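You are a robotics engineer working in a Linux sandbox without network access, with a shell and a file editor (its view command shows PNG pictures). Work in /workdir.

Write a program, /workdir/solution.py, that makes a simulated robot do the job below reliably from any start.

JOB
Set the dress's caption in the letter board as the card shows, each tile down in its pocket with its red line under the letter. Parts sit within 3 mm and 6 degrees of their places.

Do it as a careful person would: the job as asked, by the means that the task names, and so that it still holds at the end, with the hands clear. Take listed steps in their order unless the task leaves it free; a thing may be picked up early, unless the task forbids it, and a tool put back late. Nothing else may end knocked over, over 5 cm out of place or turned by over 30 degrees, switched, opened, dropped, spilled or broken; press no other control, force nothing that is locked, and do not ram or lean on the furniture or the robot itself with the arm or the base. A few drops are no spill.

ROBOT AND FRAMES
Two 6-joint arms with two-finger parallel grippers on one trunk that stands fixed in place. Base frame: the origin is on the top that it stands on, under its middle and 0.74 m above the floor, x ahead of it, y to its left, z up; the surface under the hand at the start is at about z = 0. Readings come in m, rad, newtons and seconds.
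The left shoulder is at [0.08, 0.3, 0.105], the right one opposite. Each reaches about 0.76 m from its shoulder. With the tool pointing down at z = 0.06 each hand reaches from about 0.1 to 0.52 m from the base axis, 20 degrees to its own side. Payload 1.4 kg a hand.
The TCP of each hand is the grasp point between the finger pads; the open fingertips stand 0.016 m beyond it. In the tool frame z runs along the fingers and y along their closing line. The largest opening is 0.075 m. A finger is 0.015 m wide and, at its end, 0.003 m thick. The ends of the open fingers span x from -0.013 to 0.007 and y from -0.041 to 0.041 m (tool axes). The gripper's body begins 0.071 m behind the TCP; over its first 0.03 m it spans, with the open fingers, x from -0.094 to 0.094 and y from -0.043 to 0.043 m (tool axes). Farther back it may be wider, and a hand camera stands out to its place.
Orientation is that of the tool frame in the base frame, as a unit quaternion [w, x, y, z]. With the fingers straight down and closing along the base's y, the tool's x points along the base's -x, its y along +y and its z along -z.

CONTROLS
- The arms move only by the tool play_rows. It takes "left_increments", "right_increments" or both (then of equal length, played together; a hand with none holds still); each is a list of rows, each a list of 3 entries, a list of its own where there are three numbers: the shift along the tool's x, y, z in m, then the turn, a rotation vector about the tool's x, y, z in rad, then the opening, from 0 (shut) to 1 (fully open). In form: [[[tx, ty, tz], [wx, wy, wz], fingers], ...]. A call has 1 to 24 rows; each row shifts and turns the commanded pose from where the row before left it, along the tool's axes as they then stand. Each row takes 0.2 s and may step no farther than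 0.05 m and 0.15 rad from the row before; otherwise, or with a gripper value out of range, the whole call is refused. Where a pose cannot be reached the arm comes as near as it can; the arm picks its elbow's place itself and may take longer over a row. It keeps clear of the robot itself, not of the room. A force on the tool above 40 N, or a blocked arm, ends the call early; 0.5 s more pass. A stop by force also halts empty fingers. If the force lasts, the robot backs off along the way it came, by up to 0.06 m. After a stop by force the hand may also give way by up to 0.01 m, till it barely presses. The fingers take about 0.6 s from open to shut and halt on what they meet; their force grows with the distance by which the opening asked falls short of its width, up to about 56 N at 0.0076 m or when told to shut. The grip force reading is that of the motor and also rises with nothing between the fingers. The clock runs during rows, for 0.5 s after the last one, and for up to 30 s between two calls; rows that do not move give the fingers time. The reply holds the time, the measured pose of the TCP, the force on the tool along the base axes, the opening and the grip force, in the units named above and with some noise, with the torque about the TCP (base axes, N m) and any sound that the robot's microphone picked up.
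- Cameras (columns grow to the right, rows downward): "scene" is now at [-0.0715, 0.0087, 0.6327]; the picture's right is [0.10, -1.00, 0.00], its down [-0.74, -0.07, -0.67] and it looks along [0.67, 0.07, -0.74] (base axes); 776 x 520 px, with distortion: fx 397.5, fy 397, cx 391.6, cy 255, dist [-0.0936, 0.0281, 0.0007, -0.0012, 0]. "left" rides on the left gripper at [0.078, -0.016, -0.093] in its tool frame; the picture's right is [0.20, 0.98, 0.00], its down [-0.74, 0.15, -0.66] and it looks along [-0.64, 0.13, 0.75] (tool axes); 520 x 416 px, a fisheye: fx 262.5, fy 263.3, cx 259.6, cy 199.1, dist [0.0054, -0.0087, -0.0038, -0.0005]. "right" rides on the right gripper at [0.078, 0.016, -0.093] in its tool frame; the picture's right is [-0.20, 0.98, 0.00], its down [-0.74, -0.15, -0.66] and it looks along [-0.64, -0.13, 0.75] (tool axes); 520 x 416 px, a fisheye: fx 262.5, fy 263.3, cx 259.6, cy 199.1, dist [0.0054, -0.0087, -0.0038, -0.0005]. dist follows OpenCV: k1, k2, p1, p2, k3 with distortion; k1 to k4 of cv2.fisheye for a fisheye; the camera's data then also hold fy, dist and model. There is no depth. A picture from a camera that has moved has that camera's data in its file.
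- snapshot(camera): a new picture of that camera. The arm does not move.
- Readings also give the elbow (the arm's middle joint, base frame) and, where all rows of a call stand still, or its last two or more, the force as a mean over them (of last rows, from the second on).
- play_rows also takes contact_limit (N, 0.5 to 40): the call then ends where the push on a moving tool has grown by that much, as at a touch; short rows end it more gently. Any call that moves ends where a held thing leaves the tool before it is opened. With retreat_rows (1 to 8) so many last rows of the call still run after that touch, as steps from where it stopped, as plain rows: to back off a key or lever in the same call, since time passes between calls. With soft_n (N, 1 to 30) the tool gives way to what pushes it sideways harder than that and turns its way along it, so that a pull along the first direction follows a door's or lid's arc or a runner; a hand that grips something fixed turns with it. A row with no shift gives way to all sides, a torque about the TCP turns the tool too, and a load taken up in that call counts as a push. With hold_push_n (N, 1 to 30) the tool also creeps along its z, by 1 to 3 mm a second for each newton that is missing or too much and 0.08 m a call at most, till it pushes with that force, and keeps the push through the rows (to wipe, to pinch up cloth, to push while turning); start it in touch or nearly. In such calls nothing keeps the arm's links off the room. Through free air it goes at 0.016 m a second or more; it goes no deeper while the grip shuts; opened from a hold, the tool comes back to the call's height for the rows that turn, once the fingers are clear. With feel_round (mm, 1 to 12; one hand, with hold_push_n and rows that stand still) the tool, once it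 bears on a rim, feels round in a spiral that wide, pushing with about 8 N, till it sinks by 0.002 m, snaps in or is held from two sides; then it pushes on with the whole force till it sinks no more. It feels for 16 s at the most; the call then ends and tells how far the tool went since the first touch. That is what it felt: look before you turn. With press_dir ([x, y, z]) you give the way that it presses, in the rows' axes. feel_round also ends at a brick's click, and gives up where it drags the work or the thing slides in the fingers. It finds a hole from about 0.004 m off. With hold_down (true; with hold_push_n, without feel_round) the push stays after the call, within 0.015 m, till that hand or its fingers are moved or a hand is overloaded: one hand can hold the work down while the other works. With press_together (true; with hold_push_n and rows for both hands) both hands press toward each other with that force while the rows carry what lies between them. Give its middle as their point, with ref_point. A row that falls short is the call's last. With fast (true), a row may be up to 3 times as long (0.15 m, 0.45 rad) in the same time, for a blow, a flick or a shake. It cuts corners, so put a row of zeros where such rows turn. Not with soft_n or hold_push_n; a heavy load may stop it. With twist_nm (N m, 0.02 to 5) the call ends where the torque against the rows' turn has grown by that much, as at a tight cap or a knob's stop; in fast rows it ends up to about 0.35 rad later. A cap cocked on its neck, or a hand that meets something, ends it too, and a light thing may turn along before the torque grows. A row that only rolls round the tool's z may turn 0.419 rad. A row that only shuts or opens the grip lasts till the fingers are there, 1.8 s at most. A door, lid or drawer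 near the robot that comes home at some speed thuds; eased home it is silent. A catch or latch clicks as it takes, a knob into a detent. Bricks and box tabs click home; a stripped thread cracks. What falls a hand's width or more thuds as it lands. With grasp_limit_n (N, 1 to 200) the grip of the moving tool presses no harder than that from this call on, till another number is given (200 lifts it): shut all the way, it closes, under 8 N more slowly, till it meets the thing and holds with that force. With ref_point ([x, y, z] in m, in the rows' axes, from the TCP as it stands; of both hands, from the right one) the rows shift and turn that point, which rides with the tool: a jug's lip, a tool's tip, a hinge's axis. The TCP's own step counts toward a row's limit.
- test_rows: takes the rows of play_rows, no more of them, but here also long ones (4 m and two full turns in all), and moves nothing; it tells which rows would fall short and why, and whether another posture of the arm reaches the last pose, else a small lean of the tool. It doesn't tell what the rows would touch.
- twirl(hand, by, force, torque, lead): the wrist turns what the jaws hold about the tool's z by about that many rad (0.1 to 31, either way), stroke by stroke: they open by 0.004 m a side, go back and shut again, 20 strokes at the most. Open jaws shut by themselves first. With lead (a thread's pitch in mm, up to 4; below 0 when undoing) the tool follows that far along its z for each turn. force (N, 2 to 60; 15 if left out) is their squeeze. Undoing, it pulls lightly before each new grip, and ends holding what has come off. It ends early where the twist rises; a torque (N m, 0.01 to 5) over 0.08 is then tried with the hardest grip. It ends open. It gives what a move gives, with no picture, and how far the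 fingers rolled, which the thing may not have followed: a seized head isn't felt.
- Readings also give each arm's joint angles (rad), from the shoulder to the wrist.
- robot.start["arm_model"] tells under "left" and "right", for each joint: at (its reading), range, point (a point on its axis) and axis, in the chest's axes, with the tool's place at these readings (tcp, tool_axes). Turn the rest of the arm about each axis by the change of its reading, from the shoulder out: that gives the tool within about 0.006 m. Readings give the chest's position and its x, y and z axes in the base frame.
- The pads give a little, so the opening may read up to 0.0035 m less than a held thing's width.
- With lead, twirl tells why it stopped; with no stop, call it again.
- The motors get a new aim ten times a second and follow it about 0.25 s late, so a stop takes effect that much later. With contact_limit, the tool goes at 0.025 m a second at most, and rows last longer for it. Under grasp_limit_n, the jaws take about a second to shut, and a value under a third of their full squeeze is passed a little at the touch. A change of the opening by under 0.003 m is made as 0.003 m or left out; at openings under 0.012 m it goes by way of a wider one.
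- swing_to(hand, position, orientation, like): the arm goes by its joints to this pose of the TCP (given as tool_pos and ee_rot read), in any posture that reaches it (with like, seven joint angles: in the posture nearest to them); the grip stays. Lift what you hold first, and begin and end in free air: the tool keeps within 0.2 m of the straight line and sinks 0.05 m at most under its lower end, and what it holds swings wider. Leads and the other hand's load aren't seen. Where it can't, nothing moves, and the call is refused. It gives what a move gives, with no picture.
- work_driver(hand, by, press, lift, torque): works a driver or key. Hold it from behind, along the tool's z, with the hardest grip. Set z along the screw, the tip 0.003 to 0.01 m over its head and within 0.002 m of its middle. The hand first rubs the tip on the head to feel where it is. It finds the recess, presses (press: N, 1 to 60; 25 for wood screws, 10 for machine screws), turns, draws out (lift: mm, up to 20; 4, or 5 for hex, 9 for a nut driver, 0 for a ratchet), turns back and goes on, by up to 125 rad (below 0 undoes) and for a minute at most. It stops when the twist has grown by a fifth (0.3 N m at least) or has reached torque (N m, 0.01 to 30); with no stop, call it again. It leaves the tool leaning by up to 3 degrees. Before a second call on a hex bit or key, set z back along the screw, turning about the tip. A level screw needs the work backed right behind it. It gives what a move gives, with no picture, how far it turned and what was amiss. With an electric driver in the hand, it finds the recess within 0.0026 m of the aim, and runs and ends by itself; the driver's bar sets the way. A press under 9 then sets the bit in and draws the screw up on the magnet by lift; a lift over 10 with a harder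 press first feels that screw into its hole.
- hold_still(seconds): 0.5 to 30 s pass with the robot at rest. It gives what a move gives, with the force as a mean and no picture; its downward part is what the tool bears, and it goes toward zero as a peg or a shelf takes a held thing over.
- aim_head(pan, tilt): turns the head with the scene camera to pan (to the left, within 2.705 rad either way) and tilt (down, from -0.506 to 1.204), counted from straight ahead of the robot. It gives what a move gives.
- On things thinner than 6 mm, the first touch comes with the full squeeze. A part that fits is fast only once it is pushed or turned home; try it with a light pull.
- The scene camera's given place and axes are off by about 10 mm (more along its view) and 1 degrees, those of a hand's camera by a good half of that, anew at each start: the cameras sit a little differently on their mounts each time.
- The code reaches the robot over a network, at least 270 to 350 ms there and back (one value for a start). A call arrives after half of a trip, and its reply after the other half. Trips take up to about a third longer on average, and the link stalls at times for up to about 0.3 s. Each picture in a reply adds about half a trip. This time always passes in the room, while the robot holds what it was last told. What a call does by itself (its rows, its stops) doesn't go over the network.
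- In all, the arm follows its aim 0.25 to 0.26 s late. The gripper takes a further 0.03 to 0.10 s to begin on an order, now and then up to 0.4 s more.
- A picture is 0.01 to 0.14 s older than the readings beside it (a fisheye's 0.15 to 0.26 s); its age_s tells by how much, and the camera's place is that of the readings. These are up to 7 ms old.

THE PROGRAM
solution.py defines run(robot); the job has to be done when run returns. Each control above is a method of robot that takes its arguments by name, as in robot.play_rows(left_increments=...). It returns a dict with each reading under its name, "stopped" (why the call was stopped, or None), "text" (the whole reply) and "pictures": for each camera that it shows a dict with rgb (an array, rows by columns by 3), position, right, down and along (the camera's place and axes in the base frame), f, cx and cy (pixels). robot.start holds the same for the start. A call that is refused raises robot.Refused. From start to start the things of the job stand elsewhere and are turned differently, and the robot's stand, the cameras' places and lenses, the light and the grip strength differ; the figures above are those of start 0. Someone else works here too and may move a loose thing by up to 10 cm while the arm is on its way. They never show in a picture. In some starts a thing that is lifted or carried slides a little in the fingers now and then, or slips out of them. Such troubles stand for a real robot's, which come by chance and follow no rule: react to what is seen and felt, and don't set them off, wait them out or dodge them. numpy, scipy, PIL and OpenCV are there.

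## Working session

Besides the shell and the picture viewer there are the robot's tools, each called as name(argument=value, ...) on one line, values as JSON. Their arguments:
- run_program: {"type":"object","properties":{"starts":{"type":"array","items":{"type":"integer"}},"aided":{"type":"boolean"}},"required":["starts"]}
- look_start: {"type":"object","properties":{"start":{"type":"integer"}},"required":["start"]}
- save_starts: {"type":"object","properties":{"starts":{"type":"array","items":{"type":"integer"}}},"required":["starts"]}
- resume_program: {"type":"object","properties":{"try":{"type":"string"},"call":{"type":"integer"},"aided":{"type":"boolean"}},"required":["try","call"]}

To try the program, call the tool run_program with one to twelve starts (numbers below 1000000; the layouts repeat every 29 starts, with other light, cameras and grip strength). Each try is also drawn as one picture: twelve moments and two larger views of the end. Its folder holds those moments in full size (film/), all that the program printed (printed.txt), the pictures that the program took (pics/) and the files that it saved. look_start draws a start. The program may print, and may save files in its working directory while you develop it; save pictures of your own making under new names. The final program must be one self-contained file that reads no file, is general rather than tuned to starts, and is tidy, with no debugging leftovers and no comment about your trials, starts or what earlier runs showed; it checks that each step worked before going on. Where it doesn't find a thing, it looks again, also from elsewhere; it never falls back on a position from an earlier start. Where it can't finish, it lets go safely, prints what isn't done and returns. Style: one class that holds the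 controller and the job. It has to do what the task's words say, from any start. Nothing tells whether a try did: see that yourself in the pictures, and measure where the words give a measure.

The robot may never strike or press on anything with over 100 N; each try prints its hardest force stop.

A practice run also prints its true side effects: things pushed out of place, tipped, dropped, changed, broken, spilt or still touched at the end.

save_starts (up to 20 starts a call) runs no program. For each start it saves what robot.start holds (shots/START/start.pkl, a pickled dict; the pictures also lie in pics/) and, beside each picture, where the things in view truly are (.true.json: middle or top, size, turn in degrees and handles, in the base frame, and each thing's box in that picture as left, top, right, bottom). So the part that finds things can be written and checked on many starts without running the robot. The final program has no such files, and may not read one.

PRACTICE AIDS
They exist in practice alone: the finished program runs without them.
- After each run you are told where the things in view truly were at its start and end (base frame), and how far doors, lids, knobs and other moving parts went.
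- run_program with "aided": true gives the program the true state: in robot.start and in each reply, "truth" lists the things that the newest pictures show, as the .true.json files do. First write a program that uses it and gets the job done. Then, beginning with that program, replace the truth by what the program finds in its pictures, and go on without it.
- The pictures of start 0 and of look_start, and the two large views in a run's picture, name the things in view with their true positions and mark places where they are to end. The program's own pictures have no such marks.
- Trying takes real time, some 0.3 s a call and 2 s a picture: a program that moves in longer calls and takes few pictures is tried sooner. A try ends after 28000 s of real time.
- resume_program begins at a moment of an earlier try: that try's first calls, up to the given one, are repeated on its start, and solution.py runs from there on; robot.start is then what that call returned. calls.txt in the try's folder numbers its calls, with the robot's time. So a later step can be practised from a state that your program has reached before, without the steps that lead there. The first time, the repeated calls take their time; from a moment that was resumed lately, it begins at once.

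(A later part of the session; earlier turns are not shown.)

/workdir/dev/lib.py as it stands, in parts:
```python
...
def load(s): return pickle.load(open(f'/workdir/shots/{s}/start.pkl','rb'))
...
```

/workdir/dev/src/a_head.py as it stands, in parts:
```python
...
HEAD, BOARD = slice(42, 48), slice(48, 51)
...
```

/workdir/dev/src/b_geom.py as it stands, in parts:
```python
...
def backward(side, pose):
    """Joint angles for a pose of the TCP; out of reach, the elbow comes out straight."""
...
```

run_program(starts=[33,37,38,41,45,48])

```text
start 33: the program ran to its end; ended at 1737 s after 888 calls; force stops 5, the hardest at 40 N; side effects: none; picture: runs/016_start33/film.png
truly, at the start (base frame, m): letter board middle [0.435, -0.03, 0.01], turned 0.0 degrees; letter tile middle [0.303, 0.34, 0.01], turned 145.0 degrees; letter tile middle [0.557, -0.269, 0.01], turned -21.0 degrees; letter tile middle [0.141, -0.241, 0.01], turned 22.0 degrees; letter tile middle [0.414, 0.23, 0.01], turned -150.0 degrees; letter tile middle [0.434, -0.181, 0.01], turned 23.0 degrees; letter tile middle [0.329, 0.238, 0.01], turned 79.0 degrees; letter tile middle [0.484, 0.327, 0.01], turned 75.0 degrees; letter tile middle [0.542, 0.125, 0.01], turned 73.0 degrees; letter tile middle [0.245, 0.157, 0.01], turned 141.0 degrees; letter tile middle [0.58, 0.217, 0.01], turned -17.0 degrees; letter tile middle [0.36, -0.305, 0.01], turned -43.0 degrees; letter tile middle [0.497, -0.348, 0.01], turned -88.0 degrees; letter tile middle [0.218, -0.309, 0.01], turned -74.0 degrees; letter tile middle [0.584, -0.203, 0.01], turned 48.0 degrees; letter tile middle [0.43, 0.15, 0.01], turned 118.0 degrees
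truly, at the end (base frame, m): letter board middle [0.435, -0.03, 0.01], turned 0.0 degrees; letter tile middle [0.435, 0.019, 0.022], turned 0.0 degrees; letter tile middle [0.393, -0.04, 0.022], turned 1.0 degrees; letter tile middle [0.141, -0.241, 0.01], turned 22.0 degrees; letter tile middle [0.31, 0.02, 0.022], turned 0.0 degrees; letter tile middle [0.478, 0.02, 0.022], turned 0.0 degrees; letter tile middle [0.52, 0.019, 0.022], turned 0.0 degrees; letter tile middle [0.31, -0.041, 0.022], turned 0.0 degrees; letter tile middle [0.351, -0.04, 0.022], turned -1.0 degrees; letter tile middle [0.352, 0.019, 0.022], turned 0.0 degrees; letter tile middle [0.435, -0.04, 0.022], turned 0.0 degrees; letter tile middle [0.477, -0.04, 0.022], turned -1.0 degrees; letter tile middle [0.31, -0.1, 0.022], turned 0.0 degrees; letter tile middle [0.393, -0.1, 0.022], turned 1.0 degrees; letter tile middle [0.352, -0.101, 0.022], turned 0.0 degrees; letter tile middle [0.477, -0.101, 0.022], turned 0.0 degrees
Not done: no tile is set in row 1, place 3.
filled 16 calls 888 cpu 83 wall 1326 {'head': 7, 'survey': 3, 'pick': 21, 'in': 15, 'down': 5, 'mishap': 14, 'notin': 3, 'nogo': 10, 'nopick': 14, 'lose': 6, 'stop': 5, 'nopress': 6, 'unset': 1}

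start 37: the program ran to its end; ended at 1489 s after 716 calls; force stops 0; side effects: none; picture: runs/016_start37/film.png
truly, at the start (base frame, m): letter board middle [0.548, 0.051, 0.01], turned 94.0 degrees; letter tile middle [0.279, 0.274, 0.01], turned -179.0 degrees; letter tile middle [0.523, -0.25, 0.01], turned 179.0 degrees; letter tile middle [0.542, -0.183, 0.01], turned 105.0 degrees; letter tile middle [0.424, 0.263, 0.01], turned 141.0 degrees; letter tile middle [0.323, 0.074, 0.01], turned 7.0 degrees; letter tile middle [0.289, 0.135, 0.01], turned -97.0 degrees; letter tile middle [0.37, 0.369, 0.01], turned 164.0 degrees; letter tile middle [0.377, -0.053, 0.01], turned -25.0 degrees; letter tile middle [0.213, 0.281, 0.01], turned -38.0 degrees; letter tile middle [0.477, 0.332, 0.01], turned 82.0 degrees; letter tile middle [0.706, -0.269, 0.01], turned 158.0 degrees; letter tile middle [0.247, -0.227, 0.01], turned 172.0 degrees; letter tile middle [0.41, -0.311, 0.01], turned 119.0 degrees; letter tile middle [0.256, -0.114, 0.01], turned 64.0 degrees; letter tile middle [0.496, 0.416, 0.01], turned 138.0 degrees
truly, at the end (base frame, m): letter board middle [0.548, 0.051, 0.01], turned 94.0 degrees; letter tile middle [0.508, -0.079, 0.022], turned 94.0 degrees; letter tile middle [0.505, -0.037, 0.022], turned 94.0 degrees; letter tile middle [0.502, 0.005, 0.022], turned 94.0 degrees; letter tile middle [0.498, 0.047, 0.022], turned 94.0 degrees; letter tile middle [0.562, 0.01, 0.022], turned 93.0 degrees; letter tile middle [0.492, 0.131, 0.022], turned 94.0 degrees; letter tile middle [0.567, -0.075, 0.022], turned 94.0 degrees; letter tile middle [0.564, -0.033, 0.022], turned 94.0 degrees; letter tile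 middle [0.496, 0.089, 0.022], turned 94.0 degrees; letter tile middle [0.558, 0.052, 0.022], turned 94.0 degrees; letter tile middle [0.555, 0.094, 0.022], turned 94.0 degrees; letter tile middle [0.627, -0.07, 0.022], turned 94.0 degrees; letter tile middle [0.621, 0.013, 0.022], turned 94.0 degrees; letter tile middle [0.624, -0.029, 0.022], turned 94.0 degrees; letter tile middle [0.615, 0.098, 0.022], turned 94.0 degrees
filled 17 calls 716 cpu 58 wall 1097 {'head': 11, 'survey': 1, 'pick': 25, 'notin': 3, 'down': 8, 'in': 17, 'mishap': 1, 'nogo': 1, 'lose': 1, 'inspect': 1}

start 38: the program ran to its end; ended at 1210 s after 590 calls; force stops 0; side effects: none; picture: runs/016_start38/film.png
truly, at the start (base frame, m): letter board middle [0.515, -0.011, 0.01], turned -88.0 degrees; letter tile middle [0.621, 0.188, 0.01], turned -59.0 degrees; letter tile middle [0.508, -0.236, 0.01], turned -179.0 degrees; letter tile middle [0.553, -0.312, 0.01], turned 135.0 degrees; letter tile middle [0.26, 0.383, 0.01], turned 129.0 degrees; letter tile middle [0.348, -0.226, 0.01], turned -60.0 degrees; letter tile middle [0.731, 0.337, 0.01], turned -150.0 degrees; letter tile middle [0.563, 0.404, 0.01], turned -60.0 degrees; letter tile middle [0.359, 0.018, 0.01], turned -57.0 degrees; letter tile middle [0.641, 0.32, 0.01], turned -45.0 degrees; letter tile middle [0.394, 0.201, 0.01], turned 49.0 degrees; letter tile middle [0.404, -0.366, 0.01], turned -7.0 degrees; letter tile middle [0.373, -0.166, 0.01], turned -163.0 degrees; letter tile middle [0.509, -0.389, 0.01], turned -109.0 degrees; letter tile middle [0.354, -0.075, 0.01], turned -111.0 degrees; letter tile middle [0.299, 0.196, 0.01], turned -48.0 degrees
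truly, at the end (base frame, m): letter board middle [0.515, -0.011, 0.01], turned -88.0 degrees; letter tile middle [0.565, -0.009, 0.022], turned -88.0 degrees; letter tile middle [0.504, 0.031, 0.022], turned -88.0 degrees; letter tile middle [0.564, 0.033, 0.022], turned -88.0 degrees; letter tile middle [0.561, 0.117, 0.022], turned -88.0 degrees; letter tile middle [0.567, -0.051, 0.022], turned -88.0 degrees; letter tile middle [0.568, -0.093, 0.022], turned -89.0 degrees; letter tile middle [0.501, 0.115, 0.022], turned -89.0 degrees; letter tile middle [0.503, 0.073, 0.022], turned -88.0 degrees; letter tile middle [0.562, 0.074, 0.022], turned -88.0 degrees; letter tile middle [0.507, -0.053, 0.022], turned -87.0 degrees; letter tile middle [0.505, -0.01, 0.022], turned -88.0 degrees; letter tile middle [0.442, 0.112, 0.022], turned -88.0 degrees; letter tile middle [0.442, 0.071, 0.022], turned -88.0 degrees; letter tile middle [0.444, 0.028, 0.022], turned -88.0 degrees; letter tile middle [0.447, -0.055, 0.022], turned -88.0 degrees
filled 17 calls 590 cpu 62 wall 938 {'head': 4, 'survey': 1, 'lose': 2, 'nopick': 2, 'pick': 20, 'in': 17, 'down': 3, 'nopress': 3, 'mishap': 1, 'inspect': 1}

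start 41: the program ran to its end; ended at 1428 s after 699 calls; force stops 0; side effects: none; picture: runs/016_start41/film.png
truly, at the start (base frame, m): letter board middle [0.522, 0.049, 0.01], turned -92.0 degrees; letter tile middle [0.682, 0.402, 0.01], turned -143.0 degrees; letter tile middle [0.411, -0.154, 0.01], turned -109.0 degrees; letter tile middle [0.39, -0.235, 0.01], turned -61.0 degrees; letter tile middle [0.681, 0.193, 0.01], turned 41.0 degrees; letter tile middle [0.689, -0.031, 0.01], turned -158.0 degrees; letter tile middle [0.466, 0.375, 0.01], turned -62.0 degrees; letter tile middle [0.325, 0.35, 0.01], turned -119.0 degrees; letter tile middle [0.366, 0.121, 0.01], turned 81.0 degrees; letter tile middle [0.364, 0.046, 0.01], turned 174.0 degrees; letter tile middle [0.577, 0.289, 0.01], turned 150.0 degrees; letter tile middle [0.289, -0.147, 0.01], turned 130.0 degrees; letter tile middle [0.295, -0.021, 0.01], turned -169.0 degrees; letter tile middle [0.505, -0.199, 0.01], turned 142.0 degrees; letter tile middle [0.682, -0.227, 0.01], turned 71.0 degrees; letter tile middle [0.687, 0.306, 0.01], turned 23.0 degrees
truly, at the end (base frame, m): letter board middle [0.522, 0.049, 0.01], turned -92.0 degrees; letter tile middle [0.571, 0.047, 0.022], turned -92.0 degrees; letter tile middle [0.574, 0.131, 0.022], turned -92.0 degrees; letter tile middle [0.573, 0.089, 0.022], turned -92.0 degrees; letter tile middle [0.576, 0.173, 0.022], turned -92.0 degrees; letter tile middle [0.689, -0.031, 0.01], turned -158.0 degrees; letter tile middle [0.569, -0.036, 0.022], turned -92.0 degrees; letter tile middle [0.516, 0.175, 0.022], turned -92.0 degrees; letter tile middle [0.515, 0.133, 0.022], turned -92.0 degrees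; letter tile middle [0.57, 0.005, 0.022], turned -92.0 degrees; letter tile middle [0.512, 0.049, 0.022], turned -93.0 degrees; letter tile middle [0.51, 0.007, 0.022], turned -92.0 degrees; letter tile middle [0.455, 0.177, 0.022], turned -92.0 degrees; letter tile middle [0.453, 0.094, 0.022], turned -92.0 degrees; letter tile middle [0.454, 0.135, 0.022], turned -92.0 degrees; letter tile middle [0.451, 0.009, 0.022], turned -93.0 degrees
Not done: no tile is set in row 2, place 3.
filled 16 calls 699 cpu 59 wall 1033 {'head': 2, 'survey': 4, 'pick': 21, 'in': 16, 'down': 5, 'lose': 1, 'nopick': 1}

start 45: the program ran to its end; ended at 1561 s after 775 calls; force stops 1, the hardest at 40 N; side effects: none; picture: runs/016_start45/film.png
truly, at the start (base frame, m): letter board middle [0.543, -0.016, 0.01], turned -178.0 degrees; letter tile middle [0.314, 0.334, 0.01], turned -105.0 degrees; letter tile middle [0.596, -0.383, 0.01], turned -131.0 degrees; letter tile middle [0.282, -0.211, 0.01], turned 115.0 degrees; letter tile middle [0.473, 0.35, 0.01], turned -107.0 degrees; letter tile middle [0.531, -0.361, 0.01], turned 30.0 degrees; letter tile middle [0.447, 0.143, 0.01], turned 161.0 degrees; letter tile middle [0.308, -0.018, 0.01], turned 117.0 degrees; letter tile middle [0.769, 0.309, 0.01], turned -172.0 degrees; letter tile middle [0.277, 0.214, 0.01], turned -167.0 degrees; letter tile middle [0.292, 0.148, 0.01], turned -109.0 degrees; letter tile middle [0.664, -0.285, 0.01], turned 76.0 degrees; letter tile middle [0.399, -0.197, 0.01], turned -140.0 degrees; letter tile middle [0.523, -0.26, 0.01], turned 143.0 degrees; letter tile middle [0.479, -0.196, 0.01], turned 175.0 degrees; letter tile middle [0.472, 0.263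, 0.01], turned -27.0 degrees
truly, at the end (base frame, m): letter board middle [0.541, -0.017, 0.01], turned -179.0 degrees; letter tile middle [0.543, -0.067, 0.022], turned -179.0 degrees; letter tile middle [0.626, -0.064, 0.022], turned -178.0 degrees; letter tile middle [0.584, -0.065, 0.022], turned -179.0 degrees; letter tile middle [0.668, -0.064, 0.022], turned -179.0 degrees; letter tile middle [0.5, -0.068, 0.022], turned -179.0 degrees; letter tile middle [0.459, -0.069, 0.022], turned -178.0 degrees; letter tile middle [0.308, -0.018, 0.01], turned 117.0 degrees; letter tile middle [0.769, 0.309, 0.01], turned -172.0 degrees; letter tile middle [0.582, -0.006, 0.022], turned -179.0 degrees; letter tile middle [0.541, -0.007, 0.022], turned -179.0 degrees; letter tile middle [0.499, -0.008, 0.022], turned -179.0 degrees; letter tile middle [0.665, 0.056, 0.022], turned -179.0 degrees; letter tile middle [0.581, 0.054, 0.022], turned -178.0 degrees; letter tile middle [0.624, 0.055, 0.022], turned -178.0 degrees; letter tile middle [0.498, 0.053, 0.022], turned -178.0 degrees
Not done: no tile is set in row 2, place 1.
Not done: no tile is set in row 2, place 2.
filled 15 calls 775 cpu 61 wall 1147 {'head': 9, 'survey': 4, 'lose': 1, 'nopick': 2, 'pick': 19, 'down': 4, 'in': 15, 'stop': 1, 'mishap': 1, 'nopress': 1}

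start 48: the program ran to its end; ended at 1524 s after 738 calls; force stops 0; side effects: none; picture: runs/016_start48/film.png
truly, at the start (base frame, m): letter board middle [0.53, 0.05, 0.01], turned -90.0 degrees; letter tile middle [0.529, 0.303, 0.01], turned -46.0 degrees; letter tile middle [0.393, -0.358, 0.01], turned -101.0 degrees; letter tile middle [0.597, -0.172, 0.01], turned -107.0 degrees; letter tile middle [0.396, 0.001, 0.01], turned -87.0 degrees; letter tile middle [0.271, -0.005, 0.01], turned -11.0 degrees; letter tile middle [0.418, 0.239, 0.01], turned -176.0 degrees; letter tile middle [0.313, 0.391, 0.01], turned -114.0 degrees; letter tile middle [0.359, 0.238, 0.01], turned -171.0 degrees; letter tile middle [0.348, 0.1, 0.01], turned 62.0 degrees; letter tile middle [0.409, 0.335, 0.01], turned -102.0 degrees; letter tile middle [0.322, -0.163, 0.01], turned 101.0 degrees; letter tile middle [0.714, -0.154, 0.01], turned 44.0 degrees; letter tile middle [0.478, -0.325, 0.01], turned 116.0 degrees; letter tile middle [0.462, -0.188, 0.01], turned -86.0 degrees; letter tile middle [0.595, 0.361, 0.01], turned 26.0 degrees
truly, at the end (base frame, m): letter board middle [0.53, 0.05, 0.01], turned -90.0 degrees; letter tile middle [0.579, 0.176, 0.022], turned -90.0 degrees; letter tile middle [0.58, 0.008, 0.022], turned -90.0 degrees; letter tile middle [0.58, 0.092, 0.022], turned -90.0 degrees; letter tile middle [0.58, 0.05, 0.022], turned -91.0 degrees; letter tile middle [0.519, 0.092, 0.022], turned -90.0 degrees; letter tile middle [0.579, -0.034, 0.022], turned -90.0 degrees; letter tile middle [0.519, 0.176, 0.022], turned -90.0 degrees; letter tile middle [0.519, 0.134, 0.022], turned -90.0 degrees; letter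 tile middle [0.58, 0.134, 0.022], turned -90.0 degrees; letter tile middle [0.52, 0.008, 0.022], turned -90.0 degrees; letter tile middle [0.52, 0.05, 0.022], turned -90.0 degrees; letter tile middle [0.714, -0.154, 0.01], turned 44.0 degrees; letter tile middle [0.459, 0.134, 0.022], turned -90.0 degrees; letter tile middle [0.46, 0.092, 0.022], turned -90.0 degrees; letter tile middle [0.459, 0.008, 0.022], turned -90.0 degrees
Not done: no tile is set in row 3, place 1.
filled 16 calls 738 cpu 54 wall 1090 {'head': 4, 'survey': 3, 'pick': 23, 'in': 16, 'lose': 1, 'nopick': 1, 'notin': 1, 'down': 7}
```

```bash
cd /workdir/runs; grep -E "PICK|picked|INSERT|STOPPED|MISHAP|TRAVEL|LOSE|HEAD|SURVEY|PUT|BAD|DROP|TEXT|REFUSED|CAL" 016_start33/trace.txt | cut -c1-170 | grep -vE "picked True|INSERT .* True" | head -120
```

```text
   6 HEAD board [437.9 -13.5   0.3] 17
  20 CAL left [ 0.5 -0.1 -0.1 -0.3 -0.7  0.5] [-0.1  2.6 -2.6] [-0.2 -0.4 -0.5 -7.5  1.8  1.8] tiles 8
  38 CAL right [-1.4  1.2 -0.8  5.8 -0.6 -2.8] [ 7.4  3.1 -1.3] [ 0.3  0.4  0.0  2.0 -1.7 -2.7] tiles 14
  69 SURVEY 31 17 of 17 V:0.97(419,233,0) T:0.97(334,240,0) 6:0.91(490,199,1) E:0.98(423,-186,-1) U:0.97(425,144,-0) 5:0.98(574,-211,0) E:0.98(545,-283,-1) L:0.98(125,-24
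  69 PICK T [333.6 239.8   0.3] left q0 tilt25 inc0 w38 -> 5 cost 0.4
  89 PICK 6 [483.2 197.6  -1.5] left q1 tilt5 inc0 w30 -> [295.0 125.0] cost 1.5
 104 PUT DOWN
 104 PICK 6 [293.9 125.9  -0.5] right q3 tilt-15 inc0 w30 -> 20 cost 0.3
 126 MISHAP
 130 HEAD board [426.7 -35.6  -1.0] 17
 130 PICK E [ 422.8 -185.8   -1.2] right q0 tilt20 inc0 w38 -> 4 cost 0.2
 142 HEAD board [426.9 -35.7  -1.0] 17
 156 PICK 2 [ 209.8 -219.0    0.4] right q0 tilt10 inc0 w38 -> 19 cost 0.1
 171 HEAD board [427.1 -34.9  -1.0] 17
 177 HEAD board [427.2 -34.9  -1.0] 17
 179 INSERT 19 False
 185 PUT DOWN
 185 PICK 2 [ 204.8 -205.2    0.0] right q3 tilt-15 inc0 w30 -> 19 cost 0.3
 204 PICK S [ 347.5 -309.7    0.7] right q0 tilt10 inc0 w38 -> 11 cost 0.1
 219 HEAD board [427.5 -34.4  -1.0] 17
 232 MISHAP
 237 HEAD board [427.6 -33.8  -1.0] 17
 237 PICK V [298.8 337.8  -2.8] left q3 tilt10 inc0 w30 -> 3 cost 0.3
 257 PICK U [423.5 145.9  -1.0] left q2 tilt0 inc0 w38 -> [295.0 125.0] cost 1.4
 273 PUT DOWN
 273 PICK U [294.8 125.0  -0.7] right q1 tilt0 inc0 w30 -> 18 cost 0.2
 276 MISHAP
 276 TRAVEL FAILED right [294.8 125.0  70.8] [-179.8 -108.7    7.1    1.5   -0.2    0.7]
 276  picked False 0.0502 
 276 PICK U [294.8 125.0  -0.7] right q3 tilt-10 inc0 w30 -> 18 cost 0.6
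 298 PICK S [571.4 211.7  -0.9] left q0 tilt20 inc0 w38 -> 10 cost 0.2
 329 PICK E [ 544.6 -282.9   -1.1] right q0 tilt10 inc0 w38 -> 9 cost 0.1
 333 LOSE 5 [ 573.9 -210.7    0.4]
 333 LOSE E [ 544.6 -282.9   -1.1]
 333  picked False 0.0583 
 333 PICK £ [ 506.2 -357.3   15.2] right q0 tilt0 inc0 w38 -> [ 475.0 -235.0] cost 1.1
 335 LOSE £ [ 506.2 -357.3   15.2]
 335  picked False 0.0583 
 335 PICK E [ 567.2 -281.2   18.3] right q0 tilt10 inc0 w38 -> [ 505.0 -205.0] cost 1.1
 337 MISHAP
 337 TRAVEL FAILED right [ 563.5 -279.6   90.5] [-35.9  15.5  -1.7  -4.1  -8.4   1.2]
 337  picked False 0.0583 
 337 PICK E [ 567.2 -281.2   18.3] right q1 tilt10 inc0 w30 -> [ 505.0 -205.0] cost 1.1
 338 STOPPED stopped in row 3 (right hand): the force on the tool passed its limit at 40 N (the readings are from after the stop); th
 339 MISHAP
 339 TRAVEL FAILED right [ 560.2 -281.6   90.6] [ -3.3 -17.3  27.4  15.0  -2.1  81.6]
 339  picked False 0.0499 
 339 PICK E [ 567.2 -281.2   18.3] right q3 tilt-25 inc0 w30 -> [ 505.0 -205.0] cost 1.4
 341 LOSE E [ 567.2 -281.2   18.3]
 341 LOSE 5 [ 600.0 -213.6   17.2]
 341  picked False 0.0499 
 341 PICK 5 [ 573.3 -212.5   15.9] right q0 tilt15 inc0 w38 -> [ 565.0 -205.0] cost 1.2
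 344 STOPPED stopped (right hand): the force on the tool passed its limit at 40 N (the readings are from after the stop); the command
 344 MISHAP
 344 TRAVEL FAILED right [ 562.6 -215.4   88.6] [ -3.0 -12.8  28.0   1.3  -1.4   0.1]
 344  picked False 0.058 
 344 PICK 5 [ 573.3 -212.5   15.9] right q3 tilt15 inc0 w30 -> [ 565.0 -205.0] cost 1.2
 346 MISHAP
 346 TRAVEL FAILED right [ 562.5 -212.5   88.6] [-11.4  19.6  20.0  -3.5  -2.9   0.9]
 346  picked False 0.0505 
 346 PICK 5 [ 573.3 -212.5   15.9] right q1 tilt-25 inc0 w30 -> [ 565.0 -205.0] cost 2.3
 349  picked False 0.0505 
 349 PICK E [ 547.5 -280.3   -1.5] right q0 tilt10 inc0 w38 -> 9 cost 0.1
 376 PICK 5 [ 203.3 -311.3    0.1] right q0 tilt-5 inc0 w38 -> 16 cost 0.0
 395 PICK E [239.4 155.0   0.7] left q3 tilt0 inc0 w30 -> 1 cost 0.2
 428 PICK R [536.5 119.0  -1.0] left q3 tilt15 inc0 w30 -> 8 cost 0.3
 459 PICK 5 [ 581.2 -214.9   -0.3] right q0 tilt25 inc0 w38 -> 15 cost 0.9
 534 INSERT 15 False
 536 MISHAP
 536 TRAVEL FAILED right [ 559.2 -233.4   72.8] [-27.2 -32.2   4.7   7.7  -6.1  -2.1]
 539 MISHAP
 539 TRAVEL FAILED right [ 565.0 -205.1   74.9] [16.1  6.8 25.7 -2.9  3.0  1.2]
 542 MISHAP
 543 STOPPED stopped in row 6 (right hand): the force on the tool passed its limit at 40 N (the readings are from after the stop); th
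 544 MISHAP
 544 TRAVEL FAILED right [ 586.5 -235.9   75.2] [ 6.2 12.3 24.7 -4.2  1.3 -9.9]
 546 STOPPED stopped in row 4 (right hand): the force on the tool passed its limit at 40 N (the readings are from after the stop); th
 547 MISHAP
 553 PUT DOWN
 553 PICK 5 [ 537.2 -204.4   -2.3] right q0 tilt5 inc0 w38 -> 15 cost 1.0
 555 MISHAP
 555 TRAVEL FAILED right [ 525.1 -207.3   69.7] [-27.1 -31.1   3.6   6.9  -7.0  -0.5]
 555  picked False 0.0583 
 555 PICK 5 [ 537.2 -204.4   -2.3] right q3 tilt5 inc0 w30 -> [ 535.0 -205.0] cost 1.8
 556 STOPPED stopped in row 9 (right hand): the force on the tool passed its limit at 40 N (the readings are from after the stop); th
 557 MISHAP
 557 TRAVEL FAILED right [ 528.7 -205.6   69.7] [-31.9  27.5  11.0  -8.0 -11.4 -52.3]
 557  picked False 0.0499 
 557 PICK 5 [ 537.2 -204.4   -2.3] right q0 tilt15 inc0 w38 -> 15 cost 1.9
 617   CHECK 15 BAD
 617 INSERT 15 False
 617 PICK V [403.6 226.4  -2.2] left q1 tilt0 inc0 w30 -> [415.0 125.0] cost 1.1
 634  picked False 0.0502 
 634 PICK V [409.4 225.6  -1.0] left q2 tilt0 inc0 w38 -> [415.0 125.0] cost 1.1
 650  picked False 0.0583 
 650 PICK V [408.1 226.3  -1.8] left q2 tilt-10 inc0 w38 -> [415.0 125.0] cost 1.6
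 666  picked False 0.0583 
 666 PICK V [406.4 226.1  -1.6] left q1 tilt-10 inc0 w30 -> [415.0 185.0] cost 1.6
 690 PUT DOWN
 690 PICK V [417.0 182.0  -1.4] left q0 tilt-5 inc0 w38 -> 0 cost 0.0
 718 PICK D [480.8 321.4  -0.2] left q0 tilt0 inc0 w38 -> 7 cost 0.0
 747 PICK £ [ 491.0 -358.7    0.7] right q0 tilt-5 inc0 w38 -> 14 cost 0.0
 794 LOSE D [599.8 -81.0  -0.5]
 830 SURVEY 62 2 of 1 U:0.65(576,91,-0) L:0.97(126,-246,-1)
 887 SURVEY 57 2 of 1 U:0.65(576,91,-0) L:0.97(126,-245,-0)
```

View /workdir/runs/016_start33/film.png

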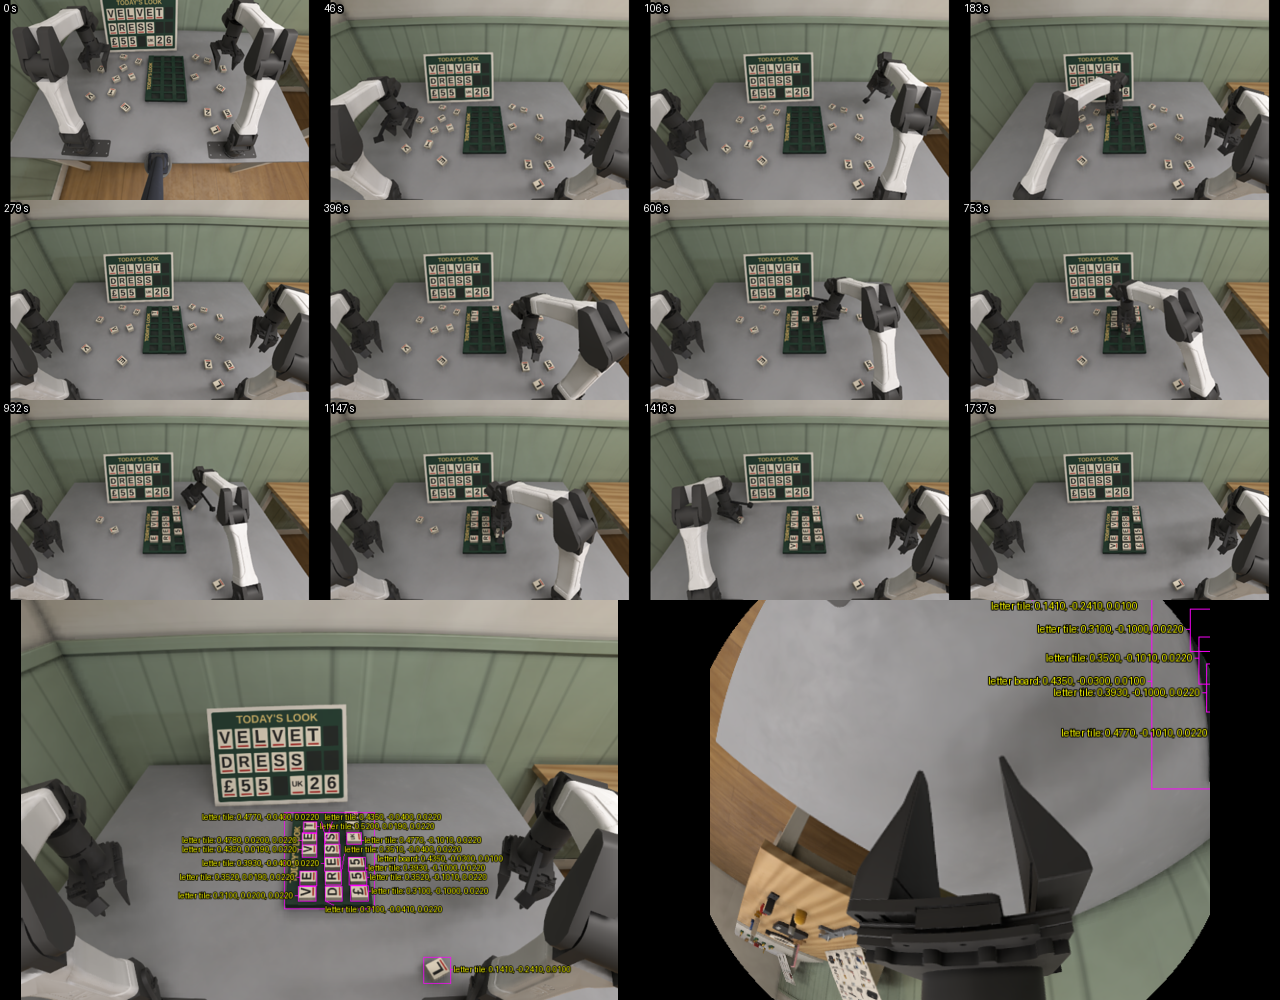

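```bash
cd /workdir/runs; awk '$1>=325 && $1<=352' 016_start33/trace.txt | cut -c1-250; sed -n 333,348p 016_start33/calls.txt | cut -c1-300; cat ../dev/lib.py
```

```text
 326   look l board True  0.84 176 [-0.4 -0.5  0.1  0.1 -0.0  0.1]
 326     tile clear 0.82 80 [-0.3 -0.3  0.2  0.1  0.2 -0.0]
 326     offset [-0.8 -0.3  0.7 -0.5 -0.2  0.1]
 326  press True
 329   look l board True  0.91 202 [-0.2  0.5 -0.3 -0.2 -0.0 -0.3]
 329     tile clear 0.87 85 [-0.3  0.5 -0.4  0.4 -0.8  0.0]
 329     offset [-0.3  0.5 -0.1  0.4 -0.8  0.0]
 329   CHECK 10 ok
 329 INSERT 10 True
 329 PICK E [ 544.6 -282.9   -1.1] right q0 tilt10 inc0 w38 -> 9 cost 0.1
 333   look r board False  None 
 333 LOSE 5 [ 573.9 -210.7    0.4]
 333 LOSE E [ 544.6 -282.9   -1.1]
 333  picked False 0.0583 
 333 PICK £ [ 506.2 -357.3   15.2] right q0 tilt0 inc0 w38 -> [ 475.0 -235.0] cost 1.1
 335   look r board False  None 
 335 LOSE £ [ 506.2 -357.3   15.2]
 335  picked False 0.0583 
 335 PICK E [ 567.2 -281.2   18.3] right q0 tilt10 inc0 w38 -> [ 505.0 -205.0] cost 1.1
 337 MISHAP
 337 TRAVEL FAILED right [ 563.5 -279.6   90.5] [-35.9  15.5  -1.7  -4.1  -8.4   1.2]
 337  picked False 0.0583 
 337 PICK E [ 567.2 -281.2   18.3] right q1 tilt10 inc0 w30 -> [ 505.0 -205.0] cost 1.1
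 338 STOPPED stopped in row 3 (right hand): the force on the tool passed its limit at 40 N (the readings are from after the stop); th
 339 MISHAP
 339 TRAVEL FAILED right [ 560.2 -281.6   90.6] [ -3.3 -17.3  27.4  15.0  -2.1  81.6]
 339  picked False 0.0499 
 339 PICK E [ 567.2 -281.2   18.3] right q3 tilt-25 inc0 w30 -> [ 505.0 -205.0] cost 1.4
 341   look r board True  0.81 105 [-2.3 -2.9 -4.0 -0.8  0.6 -0.4]
 341 LOSE E [ 567.2 -281.2   18.3]
 341 LOSE 5 [ 600.0 -213.6   17.2]
 341  picked False 0.0499 
 341 PICK 5 [ 573.3 -212.5   15.9] right q0 tilt15 inc0 w38 -> [ 565.0 -205.0] cost 1.2
 344 STOPPED stopped (right hand): the force on the tool passed its limit at 40 N (the readings are from after the stop); the command
 344 MISHAP
 344 TRAVEL FAILED right [ 562.6 -215.4   88.6] [ -3.0 -12.8  28.0   1.3  -1.4   0.1]
 344  picked False 0.058 
 344 PICK 5 [ 573.3 -212.5   15.9] right q3 tilt15 inc0 w30 -> [ 565.0 -205.0] cost 1.2
 346 MISHAP
 346 TRAVEL FAILED right [ 562.5 -212.5   88.6] [-11.4  19.6  20.0  -3.5  -2.9   0.9]
 346  picked False 0.0505 
 346 PICK 5 [ 573.3 -212.5   15.9] right q1 tilt-25 inc0 w30 -> [ 565.0 -205.0] cost 2.3
 349   look r board False  None 
 349  picked False 0.0505 
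 349 PICK E [ 547.5 -280.3   -1.5] right q0 tilt10 inc0 w38 -> 9 cost 0.1
 352   look r board False  None 
333 676.1 s snapshot
334 680.0 s play_rows
335 680.3 s snapshot
336 683.8 s play_rows
337 684.9 s swing_to
338 686.4 s play_rows
339 687.4 s swing_to
340 691.9 s play_rows
341 692.2 s snapshot
342 698.5 s play_rows
343 700.3 s play_rows
344 701.2 s swing_to
345 705.9 s play_rows
346 707.0 s swing_to
347 713.0 s play_rows
348 715.8 s play_rows
import glob,pickle,json,os,sys,time
open('/workdir/dev/out/all.py','w').write(''.join(open(_f).read() for _f in sorted(glob.glob('/workdir/dev/src/[a-y]_*.py'))))
exec(compile(open('/workdir/dev/out/all.py').read(),'/workdir/dev/out/all.py','exec'))
np.set_printoptions(precision=4,suppress=True,linewidth=170)
def load(s): return pickle.load(open(f'/workdir/shots/{s}/start.pkl','rb'))
def truth(s):
    T={}
    for c in ['scene','left','right']:
        for t in json.load(open(f'/workdir/shots/{s}/pics/000_{c}.true.json'))['things']: T[(t['name'],tuple(t['centre']))]=t
    P=lambda t:flat(t['centre'][0],t['centre'][1],np.radians(t['yaw']))
    return [P(t) for t in T.values() if t['name']=='letter board'][0],[P(t) for t in T.values() if t['name']!='letter board']
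def bgr(im,k=1,g=1): return cv2.resize(np.clip(im*g,0,255).astype(np.uint8)[...,::-1],None,fx=k,fy=k,interpolation=cv2.INTER_CUBIC)
def dots(im,uv,k=1,c=(0,0,255),r=1):
    for u in uv.reshape(-1,2):
        if abs(u).max()<3000: cv2.circle(im,tuple(np.int32(np.round(((u+.5)*k-.5)*8))),r*8,c,-1,cv2.LINE_AA,3)
def grid(ims,n,name='a'):
    H=max(i.shape[0] for i in ims); W=max(i.shape[1] for i in ims); out=[]
    for i in ims:
        if i.ndim==2: i=np.repeat(i[...,None],3,2)
        c=np.zeros((H,W,3),np.uint8); c[:i.shape[0],:i.shape[1]]=i; out.append(c)
    while len(out)%n: out.append(np.zeros((H,W,3),np.uint8))
    cv2.imwrite(f'/workdir/dev/out/{name}.png',np.vstack([np.hstack(out[k:k+n]) for k in range(0,len(out),n)]))
def mm(T): 
    v=untwist(T); return np.round(np.r_[v[:3]*1e3,np.degrees(v[3:])],1)
def scatter(x,y,g=None,xr=None,yr=None,title='',size=(420,280)):
    W,H=size; im=np.full((H,W,3),255,np.uint8); x=np.asarray(x,float); y=np.asarray(y,float)
    xr=xr or (x.min(),x.max()); yr=yr or (y.min(),y.max()); g=np.zeros(len(x),int) if g is None else g
    P=lambda a,b:(int((a-xr[0])/(xr[1]-xr[0])*(W-20)+10),int(H-10-(b-yr[0])/(yr[1]-yr[0])*(H-20)))
    cv2.line(im,P(xr[0],0),P(xr[1],0),(180,)*3); cv2.line(im,P(0,yr[0]),P(0,yr[1]),(180,)*3); cv2.rectangle(im,(0,0),(W-1,H-1),0)
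    for a,b,k in zip(x,y,g): cv2.circle(im,P(np.clip(a,*xr),np.clip(b,*yr)),2,[(0,0,255),(0,160,0),(255,0,0),(0,0,0),(200,0,200),(0,160,220)][int(k)%6],-1)
    cv2.putText(im,f'{title} x{np.round(xr,1)} y{np.round(yr,1)}',(4,14),0,.42,0); return im
```

```bash
cd /workdir/dev; cat > q1.py <<'E'
from lib import *
L=pickle.load(open('/workdir/runs/016_start33/log.pkl','rb'))
for l in L:
    if l['arm']=='right' and (328<l['call']<365 or 459<l['call']<470 or 530<l['call']<566):
        print(l['call'],backward(-1,l['read']),'read',l['read'][:3,3],'tool-read',(l['tool']-l['read'])[:3,3]*1e3,l['seen'])
E
python q1.py; cat ov.py; python - <<'E'
import pickle
s=pickle.load(open('/workdir/shots/33/start.pkl','rb'))
print(s['arm_model']['right'])
E
```

```text
333 [ 0.0361  0.9076  0.6669  1.2744 -0.0538  0.4333] read [ 0.5639 -0.2723  0.0843] tool-read [-17.6377 -12.1207 -10.8187] False
335 [-0.2229  0.6114  1.1581  1.1709  0.0361  1.3288] read [ 0.5203 -0.3544  0.0957] tool-read [-17.4177  -2.8724 -10.9285] False
341 [-0.16    0.6319  1.2425  0.9413  0.4038  1.862 ] read [ 0.5771 -0.278   0.1068] tool-read [ -9.4701  -2.2235 -12.3274] True
349 [ 0.3953  0.6215  1.2919  0.8821 -0.4084 -2.0119] read [ 0.5737 -0.1968  0.1019] tool-read [ -4.0715 -15.458  -15.1611] False
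352 [ 0.0439  0.9564  0.5846  1.2712 -0.0585  0.4488] read [ 0.5784 -0.2679  0.0835] tool-read [-17.5389 -11.8753 -11.3324] False
354 [ 0.0424  0.9442  0.72    1.2114 -0.0617  0.4551] read [ 0.5678 -0.2694  0.0536] tool-read [-17.1503 -11.6005  -9.4385] False
356 [ 0.044   0.8893  0.8899  1.0941 -0.0607  0.4567] read [ 0.5621 -0.2686  0.0363] tool-read [-16.4316 -11.5069  -9.3641] False
358 [ 0.0459  0.8734  0.9378  1.0684 -0.0616  0.4587] read [ 0.558  -0.2679  0.0313] tool-read [-16.2353 -11.4668  -9.1604] False
360 [ 0.0452  0.8695  0.9445  1.0631 -0.0595  0.4542] read [ 0.5579 -0.2681  0.0315] tool-read [-16.2054 -11.4497  -9.2205] False
363 [ 0.0491  0.9213  0.6586  1.2831 -0.0622  0.4577] read [ 0.5631 -0.2662  0.0797] tool-read [-17.4072 -11.694   -9.8432] False
463 [ 0.1373  0.8602  0.7809  1.0679  0.2838 -0.6144] read [ 0.5889 -0.2045  0.0862] tool-read [-14.2729 -13.0367 -14.8229] True
465 [ 0.1454  0.8019  1.0036  0.887   0.2807 -0.6099] read [ 0.5852 -0.201   0.0574] tool-read [-12.296  -12.5376 -13.0325] True
467 [ 0.1478  0.7968  1.082   0.8126  0.274  -0.5931] read [ 0.5834 -0.2005  0.0398] tool-read [-12.0444 -12.2974 -12.565 ] True
531 [ 0.6358  0.1802  1.8987  0.7078 -0.1505  0.6577] read [ 0.3504 -0.0836  0.0585] tool-read [ -4.2745 -20.3769  -8.8312] True
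533 [ 0.6395  0.1788  1.9013  0.7048 -0.1584  0.6598] read [ 0.3504 -0.0835  0.0584] tool-read [ -4.2978 -20.3679  -8.7567] True
537 [ 0.154   1.      0.5107  1.1909  0.2172 -0.8537] read [ 0.6135 -0.2106  0.0896] tool-read [-12.6817 -15.1561 -14.28  ] False
540 [ 0.1803  0.9697  0.6708  1.2355  0.2738 -0.7739] read [ 0.5684 -0.1917  0.0549] tool-read [-14.2097 -14.5857 -11.0331] True
545 [ 0.1457  1.0207  0.5585  1.1816  0.1996 -0.511 ] read [ 0.5971 -0.2092  0.0627] tool-read [-17.3308 -12.7456 -15.3463] True
549 [ 0.1843  0.7432  0.9665  1.1075  0.269  -0.7857] read [ 0.5464 -0.1949  0.085 ] tool-read [-13.1832 -12.9888 -11.5311] False
553 [ 0.1866  0.7214  1.0048  1.0745  0.2693 -0.7939] read [ 0.5465 -0.1939  0.0856] tool-read [-11.1384 -12.4368 -10.1924] True
559 [ 0.2103  0.8305  0.8207  1.2069  0.2032 -0.7787] read [ 0.5501 -0.192   0.081 ] tool-read [ -9.8864 -11.8302  -5.9214] True
561 [ 0.2049  0.8045  0.9906  1.0893  0.195  -0.785 ] read [ 0.5435 -0.1978  0.049 ] tool-read [-11.7721 -12.802   -7.9225] True
563 [ 0.2086  0.806   1.0499  1.0151  0.1955 -0.7791] read [ 0.5461 -0.1951  0.0338] tool-read [-11.3674 -13.0777  -8.0283] True
from lib import *
_IDX={}
def pic(run,L):
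    if run not in _IDX: _IDX[run]=[(f,json.load(open(f))) for f in sorted(glob.glob(f'/workdir/runs/{run}/pics/*.json'),key=lambda f:int(os.path.basename(f).split('_')[0]))]
    f,j=min(_IDX[run],key=lambda x:np.abs(np.array(x[1]['position'])-L['told'][:3,3]).sum()+np.abs(np.array(x[1]['along'])-L['told'][:3,2]).sum()+1e-9*abs(int(os.path.basename(x[0]).split('_')[0])-L['call']))
    j=dict(j); j['rgb']=cv2.imread(f[:-4]+'png')[...,::-1]; return j
def view_of(run,L):
    v=make_view(pic(run,L)); v.pose=L['pose']
    v.hand=shadow(v,[apply(inverse(L['mount']),p) for p in hand_shapes(L['width'])],3); v.image*=L.get('gains',np.float32(.95)); return v
if __name__=='__main__':
    run=sys.argv[1]; mode=sys.argv[2]; log=pickle.load(open(f'/workdir/runs/{run}/log.pkl','rb')); ims=[]
    for c in map(int,sys.argv[3:]):
        L=min(log,key=lambda l:abs(l['call']-c)); v=view_of(run,L); k=4 if mode=='z' else 1; im=bgr(v.image,k,.9)
        def draw(P,model,col): dots(im,pixels_of(v,P,model((inverse(P)@v.pose)[:3,3])[:,:3]),k,col,1 if k==1 else 2)
        if mode!='n':
            draw(L['board'],lambda e:board_edges(e,[p for p in range(21) if p not in L['filled']]),(0,255,255))
            if L['grip'] is not None: draw(L['tool']@L['grip'],tile_edges,(255,0,0))
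            for P in L.get('fits',[]): draw(P,tile_edges,(0,0,255))
            for P in L['tiles']: draw(P,tile_edges,(255,0,255))
        if mode=='z':
            im=im[400:900,820:1300]
        cv2.putText(im,str(L['call']),(2,14),0,.5,(0,0,255)); ims.append(im)
    grid(ims,3 if len(ims)!=4 else 2)
{'at': [0.00663, 0.43302, 0.0, 1.28439, 1.42384, 1.57027, 0.00681], 'range': [[-2.58309, 3.01942], [-1.53589, 2.05949], [0.0, 0.0], [0.03491, 3.05433], [-1.53589, 1.53589], [0.03491, 3.10669], [-2.05949, 2.05949]], 'point': [[0.06, -0.3, -0.0409], [0.08, -0.2998, 0.0], [0.08, -0.2998, 0.0], [0.1908, -0.2991, 0.2397], [0.4419, -0.2975, 0.2632], [0.4814, -0.2972, 0.1893], [0.4419, -0.2975, 0.1539]], 'axis': [[0.0, 0.0, 1.0], [-0.0066, 1.0, 0.0], [0.0, 0.0, 0.0], [-0.0066, 1.0, 0.0], [-0.0066, 1.0, 0.0], [-1.0, -0.0066, -0.0004], [0.0004, 0.0005, -1.0]], 'slides': [False, False, False, False, False, False, False], 'tcp': [0.398, -0.2974, 0.0229], 'tool_axes': [[-1.0, 0.0003, -0.0004], [0.0003, 1.0, 0.0005], [0.0004, 0.0005, -1.0]]}
```

```bash
cd /workdir/dev; cat > sm.sh <<'E'
#!/bin/bash
grep -E "PICK|picked False|INSERT .* False|STOPPED|MISHAP|TRAVEL|LOSE|HEAD|SURVEY|BAD|DROP|TEXT|REFUSED|CAL|press False|align False" /workdir/runs/$1/trace.txt | sed -E 's/\.[0-9]([] ])/\1/g; s/ +/ /g; s/ inc-?0 / /; s/ w3[08]//' | cut -c1-${2:-110}
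E
chmod +x sm.sh; for s in 37 38; do echo == $s; ./sm.sh 016_start$s; done
```

```text
== 37
 6 HEAD board [563 41 93] 17
 20 CAL left [-0 -0 0 1 2 0] [ 3 -1 -0] [ 0 0 -0 -2 1 -0] tiles 6
 36 CAL right [ 0 -0 0 -1 0 -2] [-1 1 -0] [-0 0 0 2 -5 -2] tiles 8
 76 SURVEY 40 17 of 17 L:0.98(544,-176,-0) £:0.98(250,-225,-1) 5:0.98(259,-114,-1) 2:0.98(477,-431,-0) E:0.98(
 76 PICK 5 [ 258 -113 -1] left q3 tilt43 -> 16 cost 2.0
 91 HEAD board [548 56 94] 17
 94 INSERT 16 False
 100 PICK 5 [ 408 -308 -0] right q3 tilt49 -> 16 cost 2.5
 125 PICK 5 [ 266 -118 0] right q3 tilt43 -> 15 cost 2.0
 148 PICK £ [ 250 -226 1] right q3 tilt40 -> 14 cost 1.7
 168 PICK U [493 420 0] left q3 tilt35 -> 18 cost 1.1
 191 PICK R [377 -50 -0] left q3 tilt40 -> 8 cost 1.5
 215 PICK E [322 75 0] left q3 tilt35 -> 9 cost 1.2
 242 PICK 2 [ 476 -431 -0] right q0 tilt0 -> [ 415 -145] cost 2.5
 260 PICK 2 [ 414 -147 -2] left q3 tilt30 -> 19 cost 0.8
 286 HEAD board [547 55 94] 17
 286 PICK 6 [392 25 -0] left q0 tilt0 -> [385 35] cost 1.6
 305 PICK 6 [388 34 -0] left q3 tilt25 -> 20 cost 0.6
 321 HEAD board [548 55 94] 17
 326 HEAD board [548 55 94] 17
 331 HEAD board [548 55 94] 17
 346 PICK D [365 375 -0] left q2 tilt0 -> [385 155] cost 2.2
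 365 PICK D [384 157 -0] right q3 tilt30 -> 7 cost 0.8
 387 PICK S [474 337 -1] left q0 tilt-20 -> 10 cost 0.5
 403 HEAD board [549 54 94] 17
 408 HEAD board [550 54 94] 17
 410 MISHAP
 410 TRAVEL FAILED left [560 58 75] [ 2 -15 8 2 0 0]
 413 INSERT 10 False
 422 HEAD board [548 53 94] 17
 422 PICK S [474 335 2] left q3 tilt25 -> 10 cost 0.8
 437 HEAD board [550 54 94] 17
 440 INSERT 10 False
 446 PICK S [475 336 -0] left q0 tilt-20 -> 10 cost 1.1
 473 HEAD board [549 54 94] 17
 473 PICK L [ 538 -180 -1] right q3 tilt25 -> 2 cost 0.6
 492 PICK E [ 526 -246 1] right q3 tilt20 -> 1 cost 0.5
 514 PICK S [ 705 -265 0] right q2 tilt49 -> [415 -55] cost 2.0
 535 PICK S [414 -54 -0] left q0 tilt-15 -> 11 cost 0.2
 563 PICK V [423 265 5] left q2 tilt20 -> 3 cost 0.2
 595 PICK V [278 276 -0] left q2 tilt0 -> [385 95] cost 1.3
 614 PICK V [384 97 0] right q2 tilt-15 -> 0 cost 0.1
 640 PICK E [207 286 -1] left q3 tilt5 -> 4 cost 1.3
 643 LOSE U [192 262 -0]
 669 PICK T [287 137 -0] left q0 tilt-10 -> 5 cost 0.1
== 38
 6 HEAD board [539 0 -87] 17
 16 HEAD board [539 0 -87] 17
 21 HEAD board [539 0 -87] 17
 32 CAL left [ 0 0 0 0 -0 -4] [3 1 1] [-0 -0 0 -7 11 -0] tiles 7
 44 HEAD board [522 -8 -87] 17
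 55 CAL right [-0 0 0 0 -1 -2] [3 1 2] [ 0 0 -0 7 -1 -2] tiles 10
 89 SURVEY 34 17 of 17 U:0.98(309,195,-1) S:0.99(403,-370,1) 5:0.97(508,-394,1) 2:0.96(290,-328,0) E:0.99(347,
 89 PICK V [617 189 -1] left q1 tilt35 -> 3 cost 1.3
 91 LOSE V [617 189 -1]
 91 picked False 0.0511 
 91 PICK V [642 217 -2] left q1 tilt35 -> 3 cost 1.3
 93 LOSE V [642 217 -2]
 93 picked False 0.0511 
 93 PICK V [670 254 -1] left q1 tilt43 -> 3 cost 1.8
 113 PICK L [ 549 -318 -2] right q2 tilt10 -> [ 295 -145] cost 2.2
 130 PICK L [ 297 -146 0] left q1 tilt30 -> 2 cost 0.8
 158 PICK E [ 347 -229 -0] right q1 tilt30 -> 4 cost 0.8
 182 PICK T [727 336 -0] left q2 tilt49 -> [325 65] cost 2.9
 199 PICK T [327 64 -0] right q0 tilt-25 -> 5 cost 0.6
 229 press False
 242 press False
 255 press False
 270 PICK S [ 401 -367 0] right q1 tilt20 -> 10 cost 0.4
 301 PICK E [ 506 -240 0] right q1 tilt25 -> 9 cost 0.7
 316 MISHAP
 327 PICK E [640 320 -0] left q1 tilt35 -> 1 cost 1.2
 348 PICK V [258 383 0] left q2 tilt-20 -> 0 cost 0.2
 369 PICK S [391 198 0] left q0 tilt35 -> 11 cost 1.3
 390 PICK R [357 13 -0] left q0 tilt20 -> 8 cost 0.2
 409 PICK 5 [353 -78 0] left q0 tilt10 -> 16 cost 0.1
 434 PICK U [297 194 -0] left q0 tilt25 -> 18 cost 0.4
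 454 PICK 5 [ 503 -394 -2] right q2 tilt25 -> 15 cost 0.4
 477 PICK 2 [ 292 -326 -0] right q2 tilt0 -> 19 cost 0.0
 497 PICK £ [ 371 -168 -0] left q1 tilt25 -> 14 cost 0.6
 521 PICK D [562 399 -0] left q2 tilt-10 -> 7 cost 0.1
 542 PICK 6 [398 316 -2] left q0 tilt0 -> [355 65] cost 1.3
 558 PICK 6 [356 63 0] right q2 tilt-5 -> 20 cost 0.0
```

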